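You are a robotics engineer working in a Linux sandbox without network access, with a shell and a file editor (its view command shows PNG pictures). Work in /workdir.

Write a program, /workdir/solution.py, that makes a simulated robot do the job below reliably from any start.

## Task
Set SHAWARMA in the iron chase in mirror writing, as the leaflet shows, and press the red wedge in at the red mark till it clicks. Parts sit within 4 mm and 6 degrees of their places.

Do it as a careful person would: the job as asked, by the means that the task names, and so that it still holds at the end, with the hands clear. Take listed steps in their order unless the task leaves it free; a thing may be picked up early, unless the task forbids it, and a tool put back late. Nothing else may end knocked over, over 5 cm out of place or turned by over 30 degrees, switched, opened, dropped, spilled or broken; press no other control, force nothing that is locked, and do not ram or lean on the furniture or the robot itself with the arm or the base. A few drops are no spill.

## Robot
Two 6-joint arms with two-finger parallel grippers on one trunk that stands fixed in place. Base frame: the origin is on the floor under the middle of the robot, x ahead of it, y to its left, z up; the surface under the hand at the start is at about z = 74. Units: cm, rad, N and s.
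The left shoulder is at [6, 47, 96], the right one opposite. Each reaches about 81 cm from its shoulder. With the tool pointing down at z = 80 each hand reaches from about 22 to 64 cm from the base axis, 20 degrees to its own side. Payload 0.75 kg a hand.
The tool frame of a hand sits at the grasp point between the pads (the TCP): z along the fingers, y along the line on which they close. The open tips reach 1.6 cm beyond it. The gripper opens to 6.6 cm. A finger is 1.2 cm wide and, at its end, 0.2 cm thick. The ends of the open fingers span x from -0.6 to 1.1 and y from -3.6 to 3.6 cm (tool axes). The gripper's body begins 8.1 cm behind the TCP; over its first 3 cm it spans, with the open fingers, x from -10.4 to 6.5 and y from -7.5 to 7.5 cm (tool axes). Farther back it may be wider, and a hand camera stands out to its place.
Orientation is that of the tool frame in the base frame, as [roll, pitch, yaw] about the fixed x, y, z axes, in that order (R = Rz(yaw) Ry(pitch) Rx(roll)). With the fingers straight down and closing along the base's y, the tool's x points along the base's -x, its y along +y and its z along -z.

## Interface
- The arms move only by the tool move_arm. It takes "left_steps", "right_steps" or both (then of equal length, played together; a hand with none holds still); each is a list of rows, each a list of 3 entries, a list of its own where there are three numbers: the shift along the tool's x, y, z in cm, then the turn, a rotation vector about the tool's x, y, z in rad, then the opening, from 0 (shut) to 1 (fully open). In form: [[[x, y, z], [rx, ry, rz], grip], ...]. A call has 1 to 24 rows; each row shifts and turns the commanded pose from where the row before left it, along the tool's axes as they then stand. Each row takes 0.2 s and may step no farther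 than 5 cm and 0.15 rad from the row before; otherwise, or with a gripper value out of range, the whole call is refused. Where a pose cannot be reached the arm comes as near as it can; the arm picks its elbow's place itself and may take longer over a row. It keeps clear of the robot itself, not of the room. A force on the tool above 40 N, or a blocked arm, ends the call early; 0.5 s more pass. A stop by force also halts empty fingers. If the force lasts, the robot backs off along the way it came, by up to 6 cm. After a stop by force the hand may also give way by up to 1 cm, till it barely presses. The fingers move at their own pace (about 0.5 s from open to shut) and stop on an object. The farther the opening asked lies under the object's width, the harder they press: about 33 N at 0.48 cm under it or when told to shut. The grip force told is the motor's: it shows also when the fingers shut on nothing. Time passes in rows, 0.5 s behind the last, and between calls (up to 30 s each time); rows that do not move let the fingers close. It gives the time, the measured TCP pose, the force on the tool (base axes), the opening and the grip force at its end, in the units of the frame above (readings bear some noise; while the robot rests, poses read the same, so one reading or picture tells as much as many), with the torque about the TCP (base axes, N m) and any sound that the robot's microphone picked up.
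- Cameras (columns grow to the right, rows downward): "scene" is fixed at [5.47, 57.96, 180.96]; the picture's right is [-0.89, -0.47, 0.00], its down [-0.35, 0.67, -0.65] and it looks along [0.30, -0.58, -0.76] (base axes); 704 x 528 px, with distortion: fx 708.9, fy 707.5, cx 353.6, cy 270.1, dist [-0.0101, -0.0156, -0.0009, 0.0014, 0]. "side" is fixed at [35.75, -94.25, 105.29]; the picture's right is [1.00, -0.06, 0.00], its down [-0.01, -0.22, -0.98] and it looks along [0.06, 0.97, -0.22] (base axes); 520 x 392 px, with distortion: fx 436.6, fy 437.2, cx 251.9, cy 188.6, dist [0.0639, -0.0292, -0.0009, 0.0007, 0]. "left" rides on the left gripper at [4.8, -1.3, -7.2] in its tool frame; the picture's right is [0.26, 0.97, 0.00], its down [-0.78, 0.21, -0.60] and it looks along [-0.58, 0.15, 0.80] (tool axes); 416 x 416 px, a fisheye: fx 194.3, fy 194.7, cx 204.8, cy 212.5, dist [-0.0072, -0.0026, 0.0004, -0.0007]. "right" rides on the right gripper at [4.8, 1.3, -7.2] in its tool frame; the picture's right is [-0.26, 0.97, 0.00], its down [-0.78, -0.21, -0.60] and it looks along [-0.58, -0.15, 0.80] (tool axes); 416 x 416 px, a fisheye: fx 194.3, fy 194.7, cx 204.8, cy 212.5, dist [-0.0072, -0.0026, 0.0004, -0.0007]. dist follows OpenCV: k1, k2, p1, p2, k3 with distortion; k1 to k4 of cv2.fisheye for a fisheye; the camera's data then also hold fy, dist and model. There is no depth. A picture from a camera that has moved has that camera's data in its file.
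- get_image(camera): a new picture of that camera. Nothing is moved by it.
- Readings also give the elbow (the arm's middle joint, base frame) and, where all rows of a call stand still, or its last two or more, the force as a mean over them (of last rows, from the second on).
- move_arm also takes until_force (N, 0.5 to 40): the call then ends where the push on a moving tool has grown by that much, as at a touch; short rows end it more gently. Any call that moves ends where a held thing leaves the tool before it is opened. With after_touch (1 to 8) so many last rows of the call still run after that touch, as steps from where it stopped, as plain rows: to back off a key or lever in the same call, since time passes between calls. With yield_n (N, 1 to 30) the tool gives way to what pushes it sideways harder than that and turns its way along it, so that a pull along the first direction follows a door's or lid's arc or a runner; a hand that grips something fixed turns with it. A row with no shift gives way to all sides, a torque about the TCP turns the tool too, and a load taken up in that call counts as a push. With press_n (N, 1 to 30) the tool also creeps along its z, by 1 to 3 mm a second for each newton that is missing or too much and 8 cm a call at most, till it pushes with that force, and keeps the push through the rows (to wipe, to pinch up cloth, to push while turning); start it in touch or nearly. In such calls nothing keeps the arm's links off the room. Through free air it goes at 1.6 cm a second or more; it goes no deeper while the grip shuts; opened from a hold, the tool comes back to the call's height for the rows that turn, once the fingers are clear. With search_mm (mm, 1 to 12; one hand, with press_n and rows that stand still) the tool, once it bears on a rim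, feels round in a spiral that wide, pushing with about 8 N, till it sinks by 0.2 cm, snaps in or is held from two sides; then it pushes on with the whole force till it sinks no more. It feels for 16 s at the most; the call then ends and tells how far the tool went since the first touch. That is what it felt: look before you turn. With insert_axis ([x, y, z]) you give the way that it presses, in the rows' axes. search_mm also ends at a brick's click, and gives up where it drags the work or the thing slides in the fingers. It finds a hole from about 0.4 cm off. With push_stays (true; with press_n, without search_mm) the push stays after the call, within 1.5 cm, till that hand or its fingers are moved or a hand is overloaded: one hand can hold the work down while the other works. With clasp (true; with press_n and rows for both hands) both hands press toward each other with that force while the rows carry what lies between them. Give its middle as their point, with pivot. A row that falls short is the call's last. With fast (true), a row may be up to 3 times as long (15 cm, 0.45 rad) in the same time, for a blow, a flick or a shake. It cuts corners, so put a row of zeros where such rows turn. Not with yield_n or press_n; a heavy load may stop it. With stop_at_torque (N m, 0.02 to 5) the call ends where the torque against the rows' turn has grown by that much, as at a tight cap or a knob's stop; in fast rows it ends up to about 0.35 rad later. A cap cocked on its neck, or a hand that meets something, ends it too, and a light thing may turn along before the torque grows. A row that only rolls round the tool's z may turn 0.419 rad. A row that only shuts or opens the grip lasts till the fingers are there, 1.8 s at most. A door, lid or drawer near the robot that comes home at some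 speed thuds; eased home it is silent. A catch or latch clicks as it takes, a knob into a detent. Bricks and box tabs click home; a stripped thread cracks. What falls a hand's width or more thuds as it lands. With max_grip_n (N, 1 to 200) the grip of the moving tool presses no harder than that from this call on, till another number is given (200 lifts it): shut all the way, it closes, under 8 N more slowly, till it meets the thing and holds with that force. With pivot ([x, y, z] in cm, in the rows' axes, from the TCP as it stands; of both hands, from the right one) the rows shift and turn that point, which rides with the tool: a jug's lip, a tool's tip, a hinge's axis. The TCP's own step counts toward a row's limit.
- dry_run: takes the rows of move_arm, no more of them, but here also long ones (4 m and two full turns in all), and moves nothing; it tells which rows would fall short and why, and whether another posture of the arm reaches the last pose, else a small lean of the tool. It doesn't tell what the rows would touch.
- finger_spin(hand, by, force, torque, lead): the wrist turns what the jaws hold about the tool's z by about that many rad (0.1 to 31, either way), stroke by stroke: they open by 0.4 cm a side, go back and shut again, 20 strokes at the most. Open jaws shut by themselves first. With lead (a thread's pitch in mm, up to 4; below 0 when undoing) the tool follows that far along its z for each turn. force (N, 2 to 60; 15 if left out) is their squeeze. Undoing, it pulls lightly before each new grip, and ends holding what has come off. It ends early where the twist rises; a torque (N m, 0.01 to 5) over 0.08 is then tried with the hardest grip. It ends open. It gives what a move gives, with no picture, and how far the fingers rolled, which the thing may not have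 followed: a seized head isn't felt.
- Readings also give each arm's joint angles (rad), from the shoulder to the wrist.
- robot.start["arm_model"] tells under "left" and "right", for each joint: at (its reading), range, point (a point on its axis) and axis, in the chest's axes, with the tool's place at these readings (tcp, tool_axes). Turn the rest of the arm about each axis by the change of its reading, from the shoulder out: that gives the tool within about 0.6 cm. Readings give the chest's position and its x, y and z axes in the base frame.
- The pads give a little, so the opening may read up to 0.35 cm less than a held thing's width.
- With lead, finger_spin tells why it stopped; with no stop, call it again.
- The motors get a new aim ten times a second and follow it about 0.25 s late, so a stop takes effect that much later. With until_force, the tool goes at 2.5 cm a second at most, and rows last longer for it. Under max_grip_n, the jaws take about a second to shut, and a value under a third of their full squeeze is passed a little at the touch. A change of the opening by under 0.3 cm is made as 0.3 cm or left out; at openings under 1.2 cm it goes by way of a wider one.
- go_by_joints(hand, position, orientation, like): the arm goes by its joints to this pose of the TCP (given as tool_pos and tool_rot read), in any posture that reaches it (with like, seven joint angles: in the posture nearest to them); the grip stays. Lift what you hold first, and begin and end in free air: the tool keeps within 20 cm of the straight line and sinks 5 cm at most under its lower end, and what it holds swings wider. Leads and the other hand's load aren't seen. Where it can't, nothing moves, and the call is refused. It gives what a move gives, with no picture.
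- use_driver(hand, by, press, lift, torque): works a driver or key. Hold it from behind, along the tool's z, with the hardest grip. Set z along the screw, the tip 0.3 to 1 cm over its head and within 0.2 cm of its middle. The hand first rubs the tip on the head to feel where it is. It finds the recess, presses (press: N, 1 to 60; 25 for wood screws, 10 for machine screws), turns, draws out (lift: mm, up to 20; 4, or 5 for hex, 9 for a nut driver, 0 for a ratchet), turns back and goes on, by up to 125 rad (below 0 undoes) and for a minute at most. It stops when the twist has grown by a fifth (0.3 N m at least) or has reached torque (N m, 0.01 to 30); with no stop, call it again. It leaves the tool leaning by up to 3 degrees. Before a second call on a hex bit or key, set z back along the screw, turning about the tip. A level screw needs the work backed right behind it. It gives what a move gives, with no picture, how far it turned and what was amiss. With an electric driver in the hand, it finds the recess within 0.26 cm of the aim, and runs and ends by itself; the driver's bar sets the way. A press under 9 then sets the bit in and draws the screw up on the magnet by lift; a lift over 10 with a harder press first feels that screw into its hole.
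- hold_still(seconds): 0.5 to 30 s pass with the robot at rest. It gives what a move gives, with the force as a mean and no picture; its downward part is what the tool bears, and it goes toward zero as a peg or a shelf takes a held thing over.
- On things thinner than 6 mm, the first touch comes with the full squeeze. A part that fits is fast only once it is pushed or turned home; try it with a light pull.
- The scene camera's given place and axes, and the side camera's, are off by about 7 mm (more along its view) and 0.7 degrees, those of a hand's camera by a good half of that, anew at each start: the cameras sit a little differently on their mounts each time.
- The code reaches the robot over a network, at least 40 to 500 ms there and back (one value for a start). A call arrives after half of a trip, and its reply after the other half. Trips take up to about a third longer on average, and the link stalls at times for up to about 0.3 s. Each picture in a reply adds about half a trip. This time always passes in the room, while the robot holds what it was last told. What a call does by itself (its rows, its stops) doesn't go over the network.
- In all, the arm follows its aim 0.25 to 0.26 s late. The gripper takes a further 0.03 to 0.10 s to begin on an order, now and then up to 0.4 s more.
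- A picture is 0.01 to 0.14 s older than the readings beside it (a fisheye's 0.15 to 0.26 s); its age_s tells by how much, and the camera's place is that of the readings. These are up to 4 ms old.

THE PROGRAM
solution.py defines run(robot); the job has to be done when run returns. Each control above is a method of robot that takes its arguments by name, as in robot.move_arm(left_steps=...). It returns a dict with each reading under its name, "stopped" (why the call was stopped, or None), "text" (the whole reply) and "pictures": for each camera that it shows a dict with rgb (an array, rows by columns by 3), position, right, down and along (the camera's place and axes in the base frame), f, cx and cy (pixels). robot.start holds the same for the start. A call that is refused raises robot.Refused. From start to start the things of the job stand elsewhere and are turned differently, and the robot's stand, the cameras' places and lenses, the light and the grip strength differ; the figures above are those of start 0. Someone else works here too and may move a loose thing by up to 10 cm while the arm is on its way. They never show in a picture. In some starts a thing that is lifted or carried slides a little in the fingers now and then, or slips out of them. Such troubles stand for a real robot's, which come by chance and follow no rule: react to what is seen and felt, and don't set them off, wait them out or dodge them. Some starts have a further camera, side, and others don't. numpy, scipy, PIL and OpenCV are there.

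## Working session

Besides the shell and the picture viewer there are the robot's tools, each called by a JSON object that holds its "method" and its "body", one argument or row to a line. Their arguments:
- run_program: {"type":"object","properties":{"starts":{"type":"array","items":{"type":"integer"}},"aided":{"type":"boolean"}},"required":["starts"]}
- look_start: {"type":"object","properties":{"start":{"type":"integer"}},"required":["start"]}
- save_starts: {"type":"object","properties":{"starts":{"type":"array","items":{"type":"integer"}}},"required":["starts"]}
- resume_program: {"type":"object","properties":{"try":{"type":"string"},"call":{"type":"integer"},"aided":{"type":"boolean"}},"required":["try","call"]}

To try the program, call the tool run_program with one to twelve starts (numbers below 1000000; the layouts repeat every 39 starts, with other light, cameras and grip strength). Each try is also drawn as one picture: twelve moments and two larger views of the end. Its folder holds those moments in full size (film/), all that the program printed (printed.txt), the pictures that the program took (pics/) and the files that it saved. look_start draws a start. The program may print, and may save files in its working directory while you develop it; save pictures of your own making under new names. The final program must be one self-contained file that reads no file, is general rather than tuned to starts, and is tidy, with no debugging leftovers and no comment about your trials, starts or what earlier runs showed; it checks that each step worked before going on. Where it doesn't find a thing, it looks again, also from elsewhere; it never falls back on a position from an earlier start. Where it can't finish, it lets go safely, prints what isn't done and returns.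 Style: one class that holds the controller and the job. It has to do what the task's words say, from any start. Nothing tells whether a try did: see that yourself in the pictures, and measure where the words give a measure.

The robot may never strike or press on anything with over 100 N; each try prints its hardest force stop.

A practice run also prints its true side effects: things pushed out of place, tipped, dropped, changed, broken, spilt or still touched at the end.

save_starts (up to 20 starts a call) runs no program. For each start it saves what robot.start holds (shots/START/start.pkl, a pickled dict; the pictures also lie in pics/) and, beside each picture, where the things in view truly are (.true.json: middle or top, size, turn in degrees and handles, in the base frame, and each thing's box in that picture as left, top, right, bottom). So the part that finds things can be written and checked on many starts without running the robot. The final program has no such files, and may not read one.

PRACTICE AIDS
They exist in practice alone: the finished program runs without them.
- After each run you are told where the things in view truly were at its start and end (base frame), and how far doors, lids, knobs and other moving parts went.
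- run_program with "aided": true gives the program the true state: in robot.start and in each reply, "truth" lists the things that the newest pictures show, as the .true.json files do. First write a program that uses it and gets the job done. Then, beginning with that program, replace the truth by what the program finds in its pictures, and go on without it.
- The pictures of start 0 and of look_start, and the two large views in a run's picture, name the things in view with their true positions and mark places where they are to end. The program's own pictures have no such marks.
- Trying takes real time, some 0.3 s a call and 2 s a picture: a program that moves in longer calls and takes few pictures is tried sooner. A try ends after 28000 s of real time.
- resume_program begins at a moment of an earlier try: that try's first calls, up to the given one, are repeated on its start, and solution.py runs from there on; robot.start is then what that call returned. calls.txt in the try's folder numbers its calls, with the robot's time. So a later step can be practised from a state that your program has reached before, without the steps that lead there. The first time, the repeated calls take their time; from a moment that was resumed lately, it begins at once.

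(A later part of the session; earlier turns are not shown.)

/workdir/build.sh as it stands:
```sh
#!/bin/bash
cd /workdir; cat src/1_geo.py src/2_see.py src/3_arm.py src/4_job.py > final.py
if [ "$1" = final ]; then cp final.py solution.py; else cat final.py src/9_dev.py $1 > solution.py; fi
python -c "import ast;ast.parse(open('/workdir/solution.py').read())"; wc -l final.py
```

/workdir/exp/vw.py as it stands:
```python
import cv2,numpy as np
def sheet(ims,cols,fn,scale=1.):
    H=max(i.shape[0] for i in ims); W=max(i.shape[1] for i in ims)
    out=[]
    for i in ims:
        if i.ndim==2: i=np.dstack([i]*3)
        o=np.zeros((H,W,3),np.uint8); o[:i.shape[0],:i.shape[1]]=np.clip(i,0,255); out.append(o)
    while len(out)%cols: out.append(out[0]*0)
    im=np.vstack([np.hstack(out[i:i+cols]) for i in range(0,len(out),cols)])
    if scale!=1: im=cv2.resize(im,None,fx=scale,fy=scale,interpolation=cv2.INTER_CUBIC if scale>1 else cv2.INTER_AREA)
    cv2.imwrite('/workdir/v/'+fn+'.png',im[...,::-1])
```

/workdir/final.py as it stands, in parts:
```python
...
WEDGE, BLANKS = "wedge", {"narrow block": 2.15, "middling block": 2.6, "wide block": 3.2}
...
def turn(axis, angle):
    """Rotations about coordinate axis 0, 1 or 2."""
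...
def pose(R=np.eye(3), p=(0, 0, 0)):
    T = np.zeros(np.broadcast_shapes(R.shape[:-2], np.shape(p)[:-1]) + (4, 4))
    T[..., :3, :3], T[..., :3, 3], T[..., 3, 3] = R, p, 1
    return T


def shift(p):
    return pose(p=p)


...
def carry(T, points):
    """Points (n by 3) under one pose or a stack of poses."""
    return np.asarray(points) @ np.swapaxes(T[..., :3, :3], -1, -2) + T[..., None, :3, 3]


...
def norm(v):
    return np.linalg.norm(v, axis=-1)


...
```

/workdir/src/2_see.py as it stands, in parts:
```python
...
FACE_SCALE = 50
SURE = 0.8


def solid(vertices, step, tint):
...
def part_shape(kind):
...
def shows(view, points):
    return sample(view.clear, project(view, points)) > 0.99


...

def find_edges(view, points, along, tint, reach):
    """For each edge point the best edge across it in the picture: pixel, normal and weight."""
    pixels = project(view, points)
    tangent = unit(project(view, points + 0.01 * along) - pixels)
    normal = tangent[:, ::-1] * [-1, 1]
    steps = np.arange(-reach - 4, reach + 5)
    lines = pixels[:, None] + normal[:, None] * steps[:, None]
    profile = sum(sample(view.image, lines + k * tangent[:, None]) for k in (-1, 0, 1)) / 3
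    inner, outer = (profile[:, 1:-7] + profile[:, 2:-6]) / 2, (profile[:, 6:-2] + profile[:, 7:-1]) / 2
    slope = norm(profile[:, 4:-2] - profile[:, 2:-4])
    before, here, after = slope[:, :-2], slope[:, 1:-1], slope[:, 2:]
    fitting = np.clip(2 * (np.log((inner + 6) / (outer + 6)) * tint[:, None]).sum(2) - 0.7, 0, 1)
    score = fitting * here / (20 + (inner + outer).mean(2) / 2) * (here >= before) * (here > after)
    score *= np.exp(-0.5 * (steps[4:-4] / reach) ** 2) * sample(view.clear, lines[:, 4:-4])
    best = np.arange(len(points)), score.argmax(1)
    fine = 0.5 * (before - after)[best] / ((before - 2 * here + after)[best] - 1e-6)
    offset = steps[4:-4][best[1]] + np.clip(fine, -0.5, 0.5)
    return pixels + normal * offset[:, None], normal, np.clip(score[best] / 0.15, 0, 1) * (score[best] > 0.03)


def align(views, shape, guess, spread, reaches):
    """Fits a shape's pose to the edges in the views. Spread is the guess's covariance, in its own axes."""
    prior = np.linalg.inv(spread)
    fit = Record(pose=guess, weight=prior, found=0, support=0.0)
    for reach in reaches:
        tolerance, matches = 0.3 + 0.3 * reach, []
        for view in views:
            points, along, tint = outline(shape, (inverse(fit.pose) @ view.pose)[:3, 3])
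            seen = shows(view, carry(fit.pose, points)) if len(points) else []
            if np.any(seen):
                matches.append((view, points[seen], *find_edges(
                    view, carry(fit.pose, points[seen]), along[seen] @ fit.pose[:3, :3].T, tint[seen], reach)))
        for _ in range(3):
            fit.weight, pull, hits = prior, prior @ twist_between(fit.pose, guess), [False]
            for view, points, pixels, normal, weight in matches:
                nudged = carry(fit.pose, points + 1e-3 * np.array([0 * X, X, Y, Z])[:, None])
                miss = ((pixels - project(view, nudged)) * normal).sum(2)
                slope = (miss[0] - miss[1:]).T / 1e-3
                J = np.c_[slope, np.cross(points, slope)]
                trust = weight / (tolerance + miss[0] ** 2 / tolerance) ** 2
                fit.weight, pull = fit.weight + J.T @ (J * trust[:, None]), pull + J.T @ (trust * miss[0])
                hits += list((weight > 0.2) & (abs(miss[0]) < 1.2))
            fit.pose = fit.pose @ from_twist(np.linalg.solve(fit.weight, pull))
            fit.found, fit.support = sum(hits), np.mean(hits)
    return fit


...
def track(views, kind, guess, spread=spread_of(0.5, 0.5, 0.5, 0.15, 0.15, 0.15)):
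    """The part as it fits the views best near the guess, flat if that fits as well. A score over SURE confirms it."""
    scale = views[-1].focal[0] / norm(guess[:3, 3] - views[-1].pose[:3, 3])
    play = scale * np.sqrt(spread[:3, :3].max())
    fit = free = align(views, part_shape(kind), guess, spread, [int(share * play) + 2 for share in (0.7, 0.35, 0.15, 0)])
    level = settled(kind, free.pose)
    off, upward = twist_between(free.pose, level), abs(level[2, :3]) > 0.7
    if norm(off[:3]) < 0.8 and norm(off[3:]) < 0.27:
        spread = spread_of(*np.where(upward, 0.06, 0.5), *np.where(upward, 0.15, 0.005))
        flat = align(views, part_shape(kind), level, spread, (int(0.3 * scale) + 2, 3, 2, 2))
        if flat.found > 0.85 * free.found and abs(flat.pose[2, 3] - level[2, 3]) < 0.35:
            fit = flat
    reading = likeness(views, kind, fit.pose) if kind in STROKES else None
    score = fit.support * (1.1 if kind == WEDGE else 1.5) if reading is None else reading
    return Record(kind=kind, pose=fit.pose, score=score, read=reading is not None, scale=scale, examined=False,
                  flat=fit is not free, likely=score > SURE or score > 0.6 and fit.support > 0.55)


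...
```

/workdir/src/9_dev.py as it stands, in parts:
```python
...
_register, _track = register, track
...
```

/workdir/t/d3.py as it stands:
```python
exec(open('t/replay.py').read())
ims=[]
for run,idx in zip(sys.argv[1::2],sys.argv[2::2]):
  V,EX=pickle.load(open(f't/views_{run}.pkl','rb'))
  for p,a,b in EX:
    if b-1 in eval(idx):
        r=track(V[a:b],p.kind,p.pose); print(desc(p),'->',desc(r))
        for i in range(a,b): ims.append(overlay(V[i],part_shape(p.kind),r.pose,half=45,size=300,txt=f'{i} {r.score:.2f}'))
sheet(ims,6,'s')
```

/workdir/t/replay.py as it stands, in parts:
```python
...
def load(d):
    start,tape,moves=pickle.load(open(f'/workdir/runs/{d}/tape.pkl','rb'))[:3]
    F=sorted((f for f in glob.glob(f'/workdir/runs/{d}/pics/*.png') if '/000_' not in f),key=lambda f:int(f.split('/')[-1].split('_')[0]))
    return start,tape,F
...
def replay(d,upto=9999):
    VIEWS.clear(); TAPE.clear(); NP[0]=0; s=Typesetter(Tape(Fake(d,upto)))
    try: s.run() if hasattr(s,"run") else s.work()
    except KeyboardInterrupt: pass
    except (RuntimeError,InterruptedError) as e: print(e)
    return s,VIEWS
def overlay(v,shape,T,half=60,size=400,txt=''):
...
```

View /workdir/v/s.png

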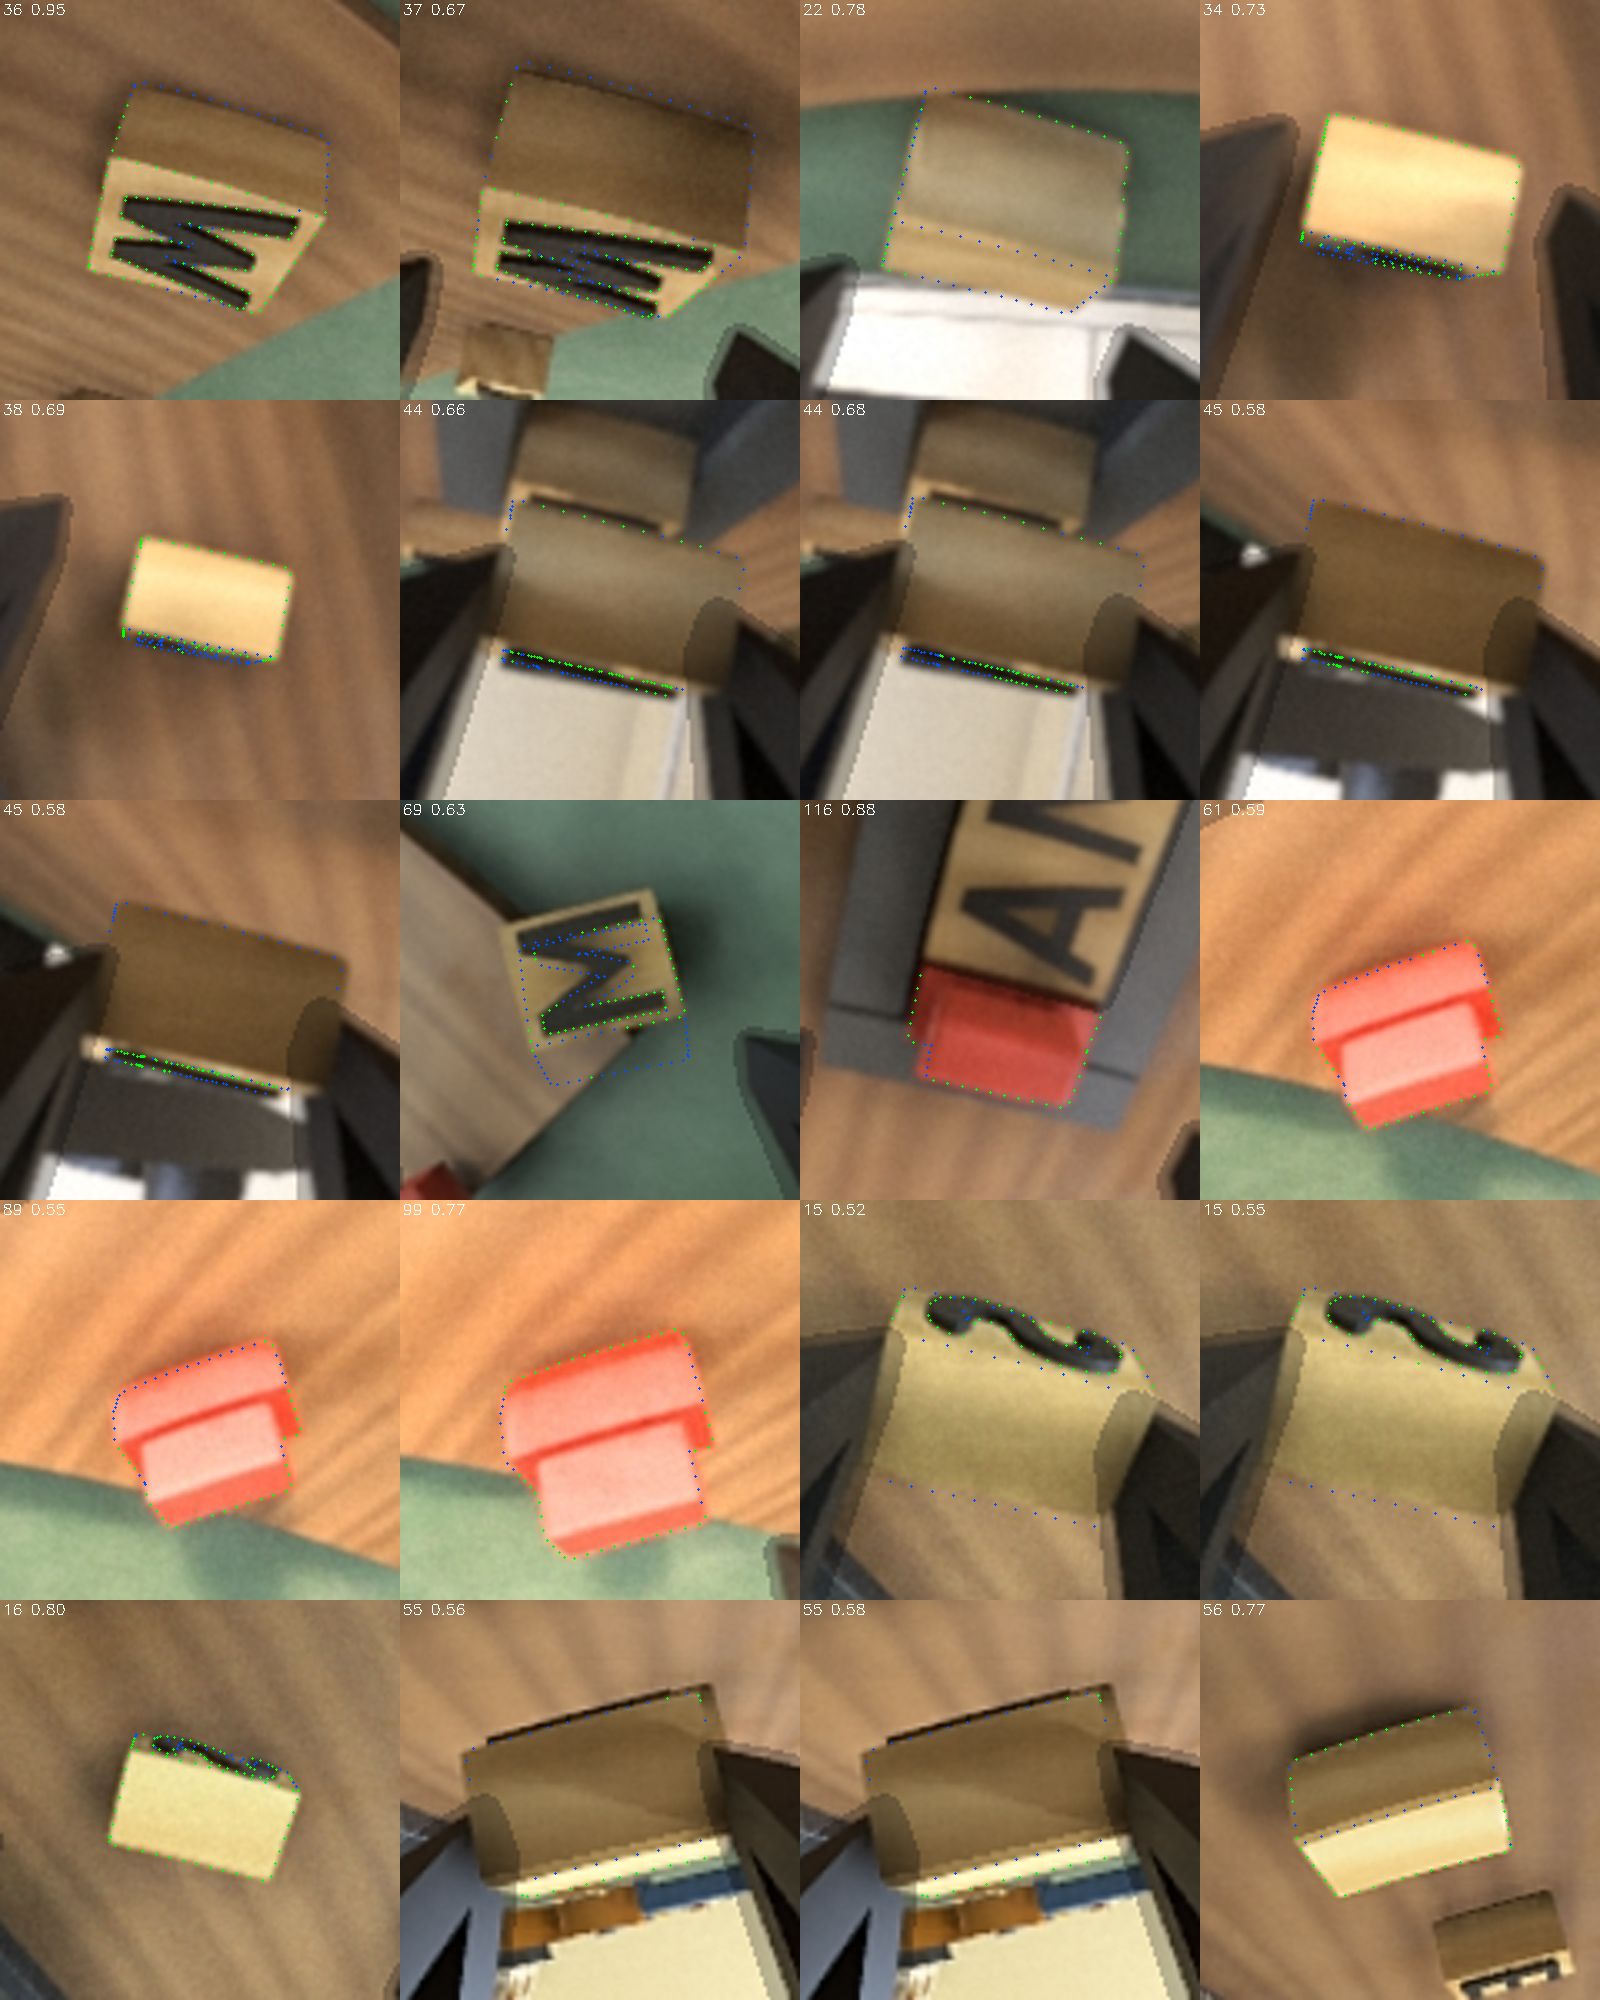

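```bash
cd /workdir && sed -i 's/r=track(/r=_track(/' t/d3.py && python t/d3.py 015_start26 "[20,71,80,119]" 015_start27 "[52,61,64,85]" 015_start0 "[81]"
```

```text
middling block@[ 16.96 -11.31   0.1 ] yaw59 t90 s1.15 -> middling block@[ 16.83 -11.18   0.3 ] yaw-43 t90 s0.97
M@[ 14.95 -29.14   0.76] yaw60 t18 s0.97 NF -> M@[ 14.89 -29.12   0.85] yaw62 t27 s0.90 NF
M@[ 15.02 -29.2    0.93] yaw62 t21 s0.97 NF -> M@[ 14.87 -29.12   0.89] yaw62 t27 s0.91 NF
wedge@[-0.03 10.51  2.02] yaw-90 t10 s1.03 NF -> wedge@[ 0.01 10.47  2.39] yaw-91 t0 s0.57
narrow block@[ -3.11 -34.76  -0.12] yaw-94 t90 s1.21 -> narrow block@[ -3.1  -34.69  -0.04] yaw-77 t90 s1.16
middling block@[-11.76  -7.92   1.11] yaw179 t90 s0.91 NF -> middling block@[-11.76  -7.92   1.13] yaw179 t88 s0.38 NF
narrow block@[-11.9   -7.98   1.08] yaw14 t90 s0.83 -> narrow block@[-11.91  -7.89   1.21] yaw-67 t90 s0.69
narrow block@[ 12.54 -30.25   1.62] yaw179 t81 s1.04 NF -> narrow block@[ 12.81 -30.05   1.83] yaw180 t86 s0.41 NF
wedge@[  2.01 -26.62   0.93] yaw-38 t4 s0.88 NF -> wedge@[  1.95 -26.79   1.04] yaw-37 t0 s0.67
```

View /workdir/v/s.png

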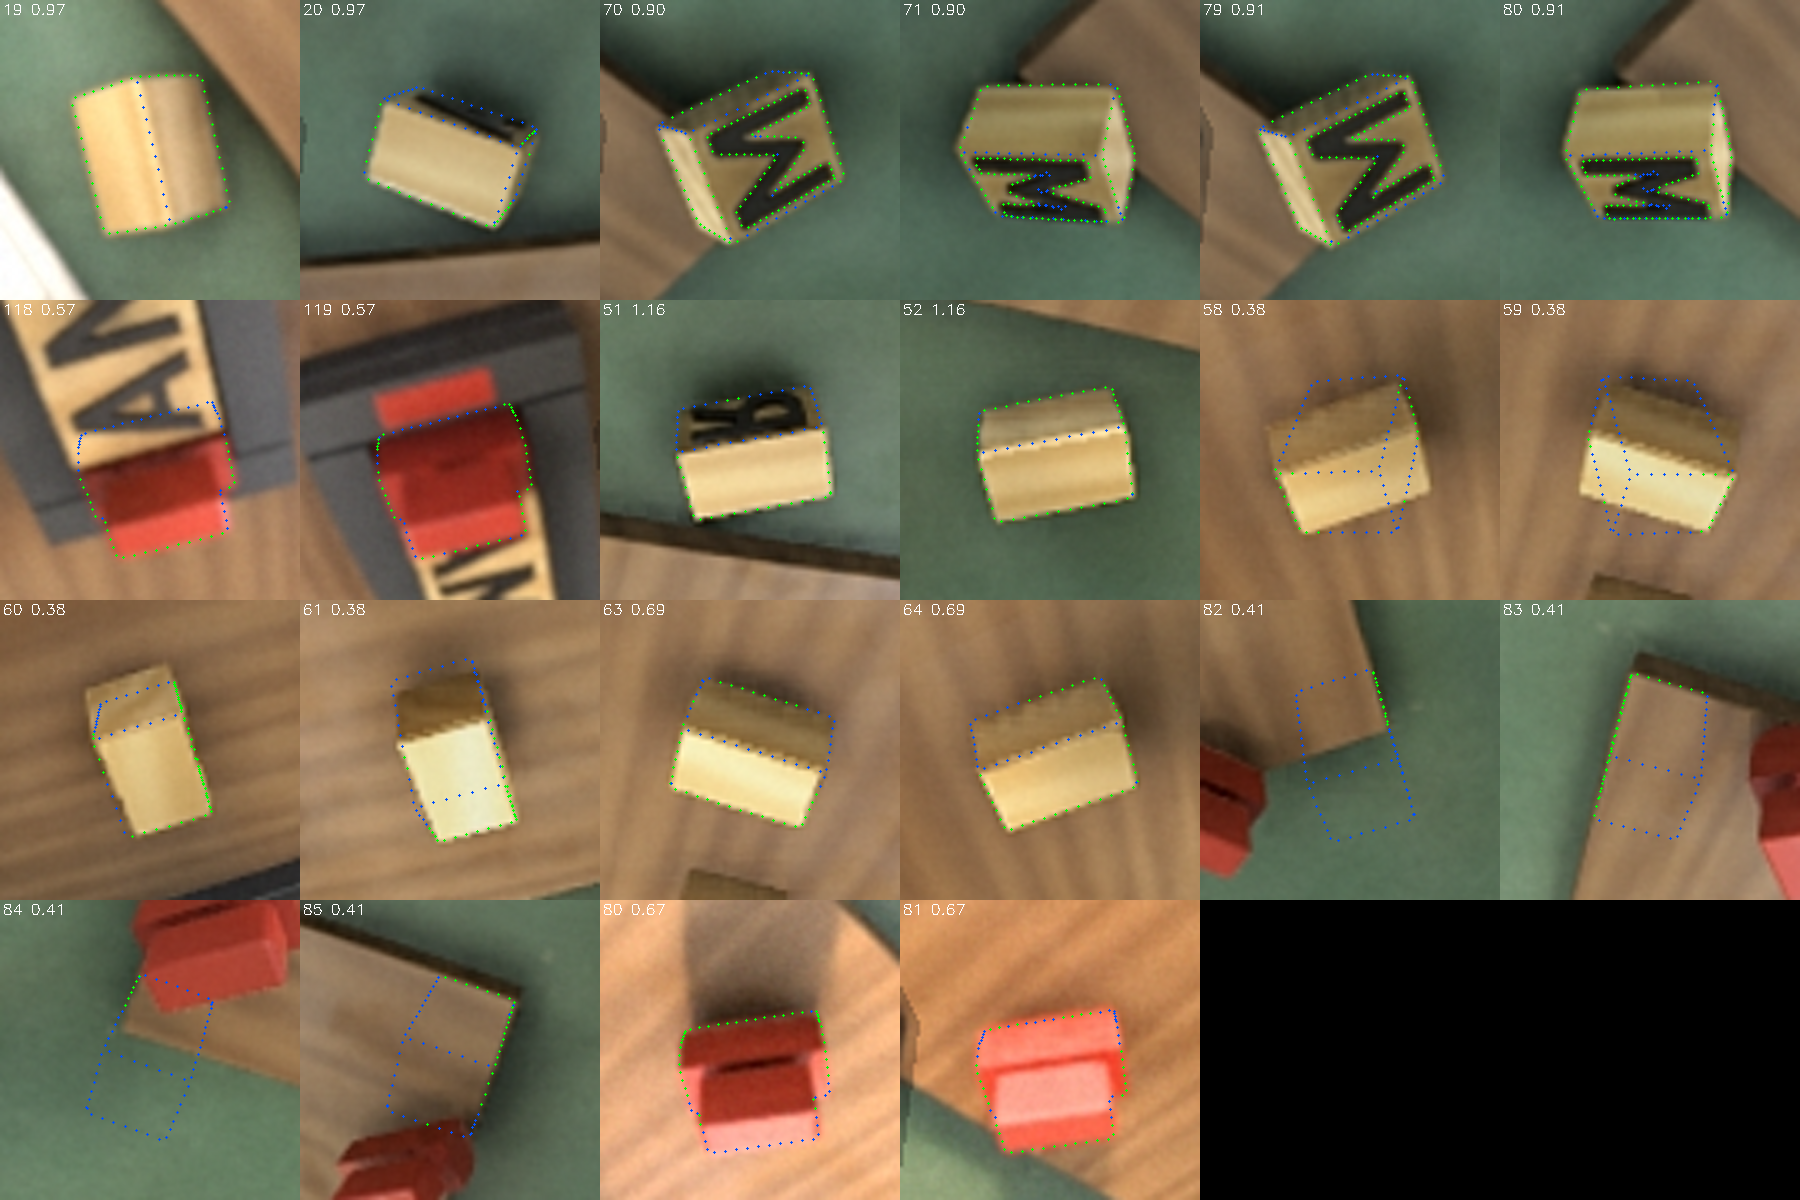

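```bash
cd /workdir && ls t/close_* && python - <<'E'
import re
s=open('src/2_see.py').read()
s=s.replace('''def find_edges(view, points, along, tint, reach):
    """For each edge point the best edge across it in the picture: pixel, normal and weight."""''','''def find_edges(view, points, along, tint, reach, lenience=0.0):
    """For each edge point the best edge across it: pixel, normal and weight. Lenience lets other tints count."""''')
s=s.replace("* tint[:, None]).sum(2) - 0.7, 0, 1)","* tint[:, None]).sum(2) - 0.7, lenience, 1)")
s=s.replace("def align(views, shape, guess, spread, reaches):","def align(views, shape, guess, spread, reaches, lenience=0.0):")
s=s.replace('''                matches.append((view, points[seen], *find_edges(
                    view, carry(fit.pose, points[seen]), along[seen] @ fit.pose[:3, :3].T, tint[seen], reach)))''','''                points, along, tint = points[seen], along[seen] @ fit.pose[:3, :3].T, tint[seen]
                edges = find_edges(view, carry(fit.pose, points), along, tint, reach, lenience * (reach <= LEN_REACH))
                matches.append((view, points, *edges))''')
s=s.replace("for share in (0.7, 0.35, 0.15, 0)])","for share in (0.7, 0.35, 0.15, 0)], LENIENCE)").replace("(int(0.3 * scale) + 2, 3, 2, 2))","(int(0.3 * scale) + 2, 3, 2, 2), LENIENCE)")
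s=s.replace("SURE = 0.8\n","SURE = 0.8\nLENIENCE, LEN_REACH = 0.25, 2\n")
s=s.replace("flat=fit is not free,","support=fit.support, flat=fit is not free,")
open('src/2_see.py','w').write(s)
E
./build.sh; cat > t/b1.py <<'E'
exec(open('t/replay.py').read())
D=[(f.split('_',1)[1][:-4],)+x for f in sorted(glob.glob('t/close_01[0-9]*.pkl')) for x in pickle.load(open(f,'rb')) if len(x)==8]
D=[d for d in D if not (d[0]=='015_start37' and 44<d[1]<130)]
rng=np.random.default_rng(0); S=[turn(2,rng.random()*7)@X*rng.uniform(1.2,5) for d in D]
def bench(name,show=0):
    pos=[];neg=[]
    for (run,i,v,k,T,sc,who,g,a),s in zip(D,S):
        r=_track([v],k,g,*a); pos.append((r.support,r.read,r.score,k==WEDGE,norm((r.pose-T)[:3,3]),norm((r.pose-g)[:3,3]),sc))
        n=_track([v],k,shift(s)@g,*a)
        if norm((n.pose-T)[:3,3])>.5 and shows(v,carry(n.pose,part_shape(k).vertices)).mean()>.6: neg.append((n.support,n.read,n.score,k==WEDGE))
    pos=np.array(pos);neg=np.array(neg)
    print(name,'moved vs old',np.percentile(pos[:,4],[50,90,99]))
    for nm,f in (('read',lambda A:A[:,1]>0),('unread',lambda A:(A[:,1]==0)&(A[:,3]==0)),('wedge',lambda A:A[:,3]>0)):
        print('  ',nm,f(pos).sum(),'pos',np.sort(pos[f(pos),0])[:14],np.median(pos[f(pos),0]).round(2),'neg',f(neg).sum(),np.sort(neg[f(neg),0])[::-1][:8],np.median(neg[f(neg),0]).round(2))
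    if show:
        ims=[]
        for j in np.argsort(pos[:,0])[:show]:
            run,i,v,k,T,sc,who,g,a=D[j]; r=_track([v],k,g,*a); ims.append(overlay(v,part_shape(k),r.pose,half=60,size=300,txt=f'{run[4:]} {i} {r.support:.2f} {r.score:.2f}'))
        sheet(ims,6,'s')
    return pos,neg
if __name__=='__main__':
  print(len(D))
  for LENIENCE,LEN_REACH in ((0,2),(.15,2),(.3,2),(.3,4),(.5,2)): bench((LENIENCE,LEN_REACH))
E
python t/b1.py
```

```text
t/close_010_start5.pkl
t/close_012_start0.pkl
t/close_012_start3.pkl
t/close_015_start0.pkl
t/close_015_start26.pkl
t/close_015_start27.pkl
t/close_015_start34.pkl
t/close_015_start37.pkl
t/close_015_start9.pkl
1335 final.py
555
(0, 2) moved vs old [0.   0.   0.01]
   read 441 pos [0.   0.05 0.26 0.27 0.27 0.28 0.28 0.31 0.36 0.39 0.39 0.41 0.41 0.46] 0.71 neg 306 [0.46 0.41 0.32 0.29 0.28 0.28 0.28 0.24] 0.07
   unread 61 pos [0.22 0.25 0.28 0.35 0.35 0.36 0.36 0.37 0.37 0.39 0.39 0.39 0.44 0.45] 0.59 neg 105 [0.3  0.29 0.29 0.27 0.27 0.26 0.22 0.21] 0.08
   wedge 53 pos [0.5  0.53 0.56 0.57 0.6  0.6  0.7  0.73 0.73 0.74 0.75 0.75 0.76 0.76] 0.86 neg 45 [0.49 0.39 0.23 0.23 0.22 0.19 0.18 0.17] 0.06
(0.15, 2) moved vs old [0.01 0.03 0.22]
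   read 441 pos [0.   0.07 0.39 0.39 0.39 0.39 0.41 0.42 0.58 0.6  0.6  0.61 0.61 0.65] 0.92 neg 303 [0.51 0.5  0.48 0.47 0.45 0.44 0.44 0.43] 0.14
   unread 61 pos [0.33 0.39 0.41 0.58 0.58 0.59 0.59 0.64 0.64 0.67 0.69 0.7  0.7  0.73] 0.83 neg 108 [0.42 0.42 0.41 0.4  0.4  0.4  0.39 0.39] 0.16
   wedge 53 pos [0.57 0.6  0.73 0.73 0.75 0.75 0.76 0.77 0.79 0.8  0.81 0.82 0.83 0.83] 0.88 neg 45 [0.6  0.51 0.33 0.28 0.28 0.26 0.25 0.25] 0.17
(0.3, 2) moved vs old [0.01 0.04 0.26]
   read 441 pos [0.   0.11 0.41 0.43 0.43 0.43 0.45 0.48 0.68 0.69 0.71 0.72 0.74 0.74] 0.95 neg 304 [0.57 0.54 0.54 0.52 0.51 0.51 0.48 0.48] 0.19
   unread 61 pos [0.39 0.41 0.45 0.62 0.64 0.66 0.68 0.69 0.7  0.71 0.72 0.76 0.77 0.79] 0.88 neg 106 [0.61 0.57 0.57 0.48 0.44 0.44 0.43 0.43] 0.23
   wedge 53 pos [0.59 0.6  0.75 0.75 0.75 0.75 0.79 0.79 0.81 0.82 0.82 0.83 0.84 0.84] 0.9 neg 45 [0.61 0.6  0.38 0.35 0.34 0.32 0.31 0.31] 0.22
(0.3, 4) moved vs old [0.01 0.05 0.34]
   read 441 pos [0.   0.16 0.41 0.43 0.44 0.45 0.46 0.46 0.5  0.63 0.7  0.71 0.71 0.73] 0.95 neg 303 [0.57 0.54 0.54 0.51 0.5  0.5  0.49 0.47] 0.2
   unread 61 pos [0.41 0.47 0.62 0.66 0.66 0.68 0.68 0.71 0.71 0.72 0.73 0.73 0.76 0.8 ] 0.88 neg 110 [0.58 0.56 0.55 0.47 0.46 0.46 0.45 0.45] 0.24
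   wedge 53 pos [0.59 0.75 0.75 0.75 0.77 0.79 0.79 0.81 0.81 0.82 0.83 0.84 0.84 0.85] 0.9 neg 45 [0.63 0.56 0.39 0.38 0.36 0.35 0.34 0.34] 0.22
(0.5, 2) moved vs old [0.01 0.05 0.23]
   read 441 pos [0.07 0.26 0.46 0.46 0.47 0.47 0.48 0.52 0.71 0.73 0.77 0.77 0.78 0.78] 0.96 neg 307 [0.65 0.6  0.6  0.59 0.58 0.56 0.56 0.56] 0.29
   unread 61 pos [0.39 0.41 0.46 0.62 0.68 0.68 0.71 0.71 0.72 0.72 0.74 0.77 0.77 0.79] 0.88 neg 105 [0.64 0.62 0.55 0.54 0.54 0.53 0.53 0.5 ] 0.3
   wedge 53 pos [0.59 0.69 0.75 0.75 0.75 0.75 0.79 0.79 0.81 0.81 0.82 0.83 0.84 0.84] 0.9 neg 45 [0.68 0.6  0.55 0.48 0.46 0.46 0.45 0.41] 0.33
```

```bash
cd /workdir && cat > t/b2.py <<'E'
__name__='x'; exec(open('t/b1.py').read())
LENIENCE,LEN_REACH=.2,4
pos,neg=bench('a',24)
E
python t/b2.py
```

```text
a moved vs old [0.01 0.04 0.31]
   read 441 pos [0.   0.12 0.4  0.4  0.4  0.41 0.41 0.42 0.49 0.64 0.67 0.68 0.68 0.7 ] 0.94 neg 307 [0.52 0.52 0.47 0.47 0.46 0.46 0.45 0.44] 0.16
   unread 61 pos [0.41 0.43 0.58 0.58 0.59 0.6  0.64 0.68 0.7  0.7  0.71 0.73 0.76 0.77] 0.86 neg 106 [0.49 0.47 0.47 0.43 0.42 0.42 0.41 0.41] 0.19
   wedge 53 pos [0.57 0.6  0.73 0.73 0.75 0.75 0.79 0.79 0.8  0.81 0.82 0.82 0.84 0.84] 0.89 neg 45 [0.6  0.54 0.47 0.34 0.29 0.29 0.29 0.28] 0.19
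```

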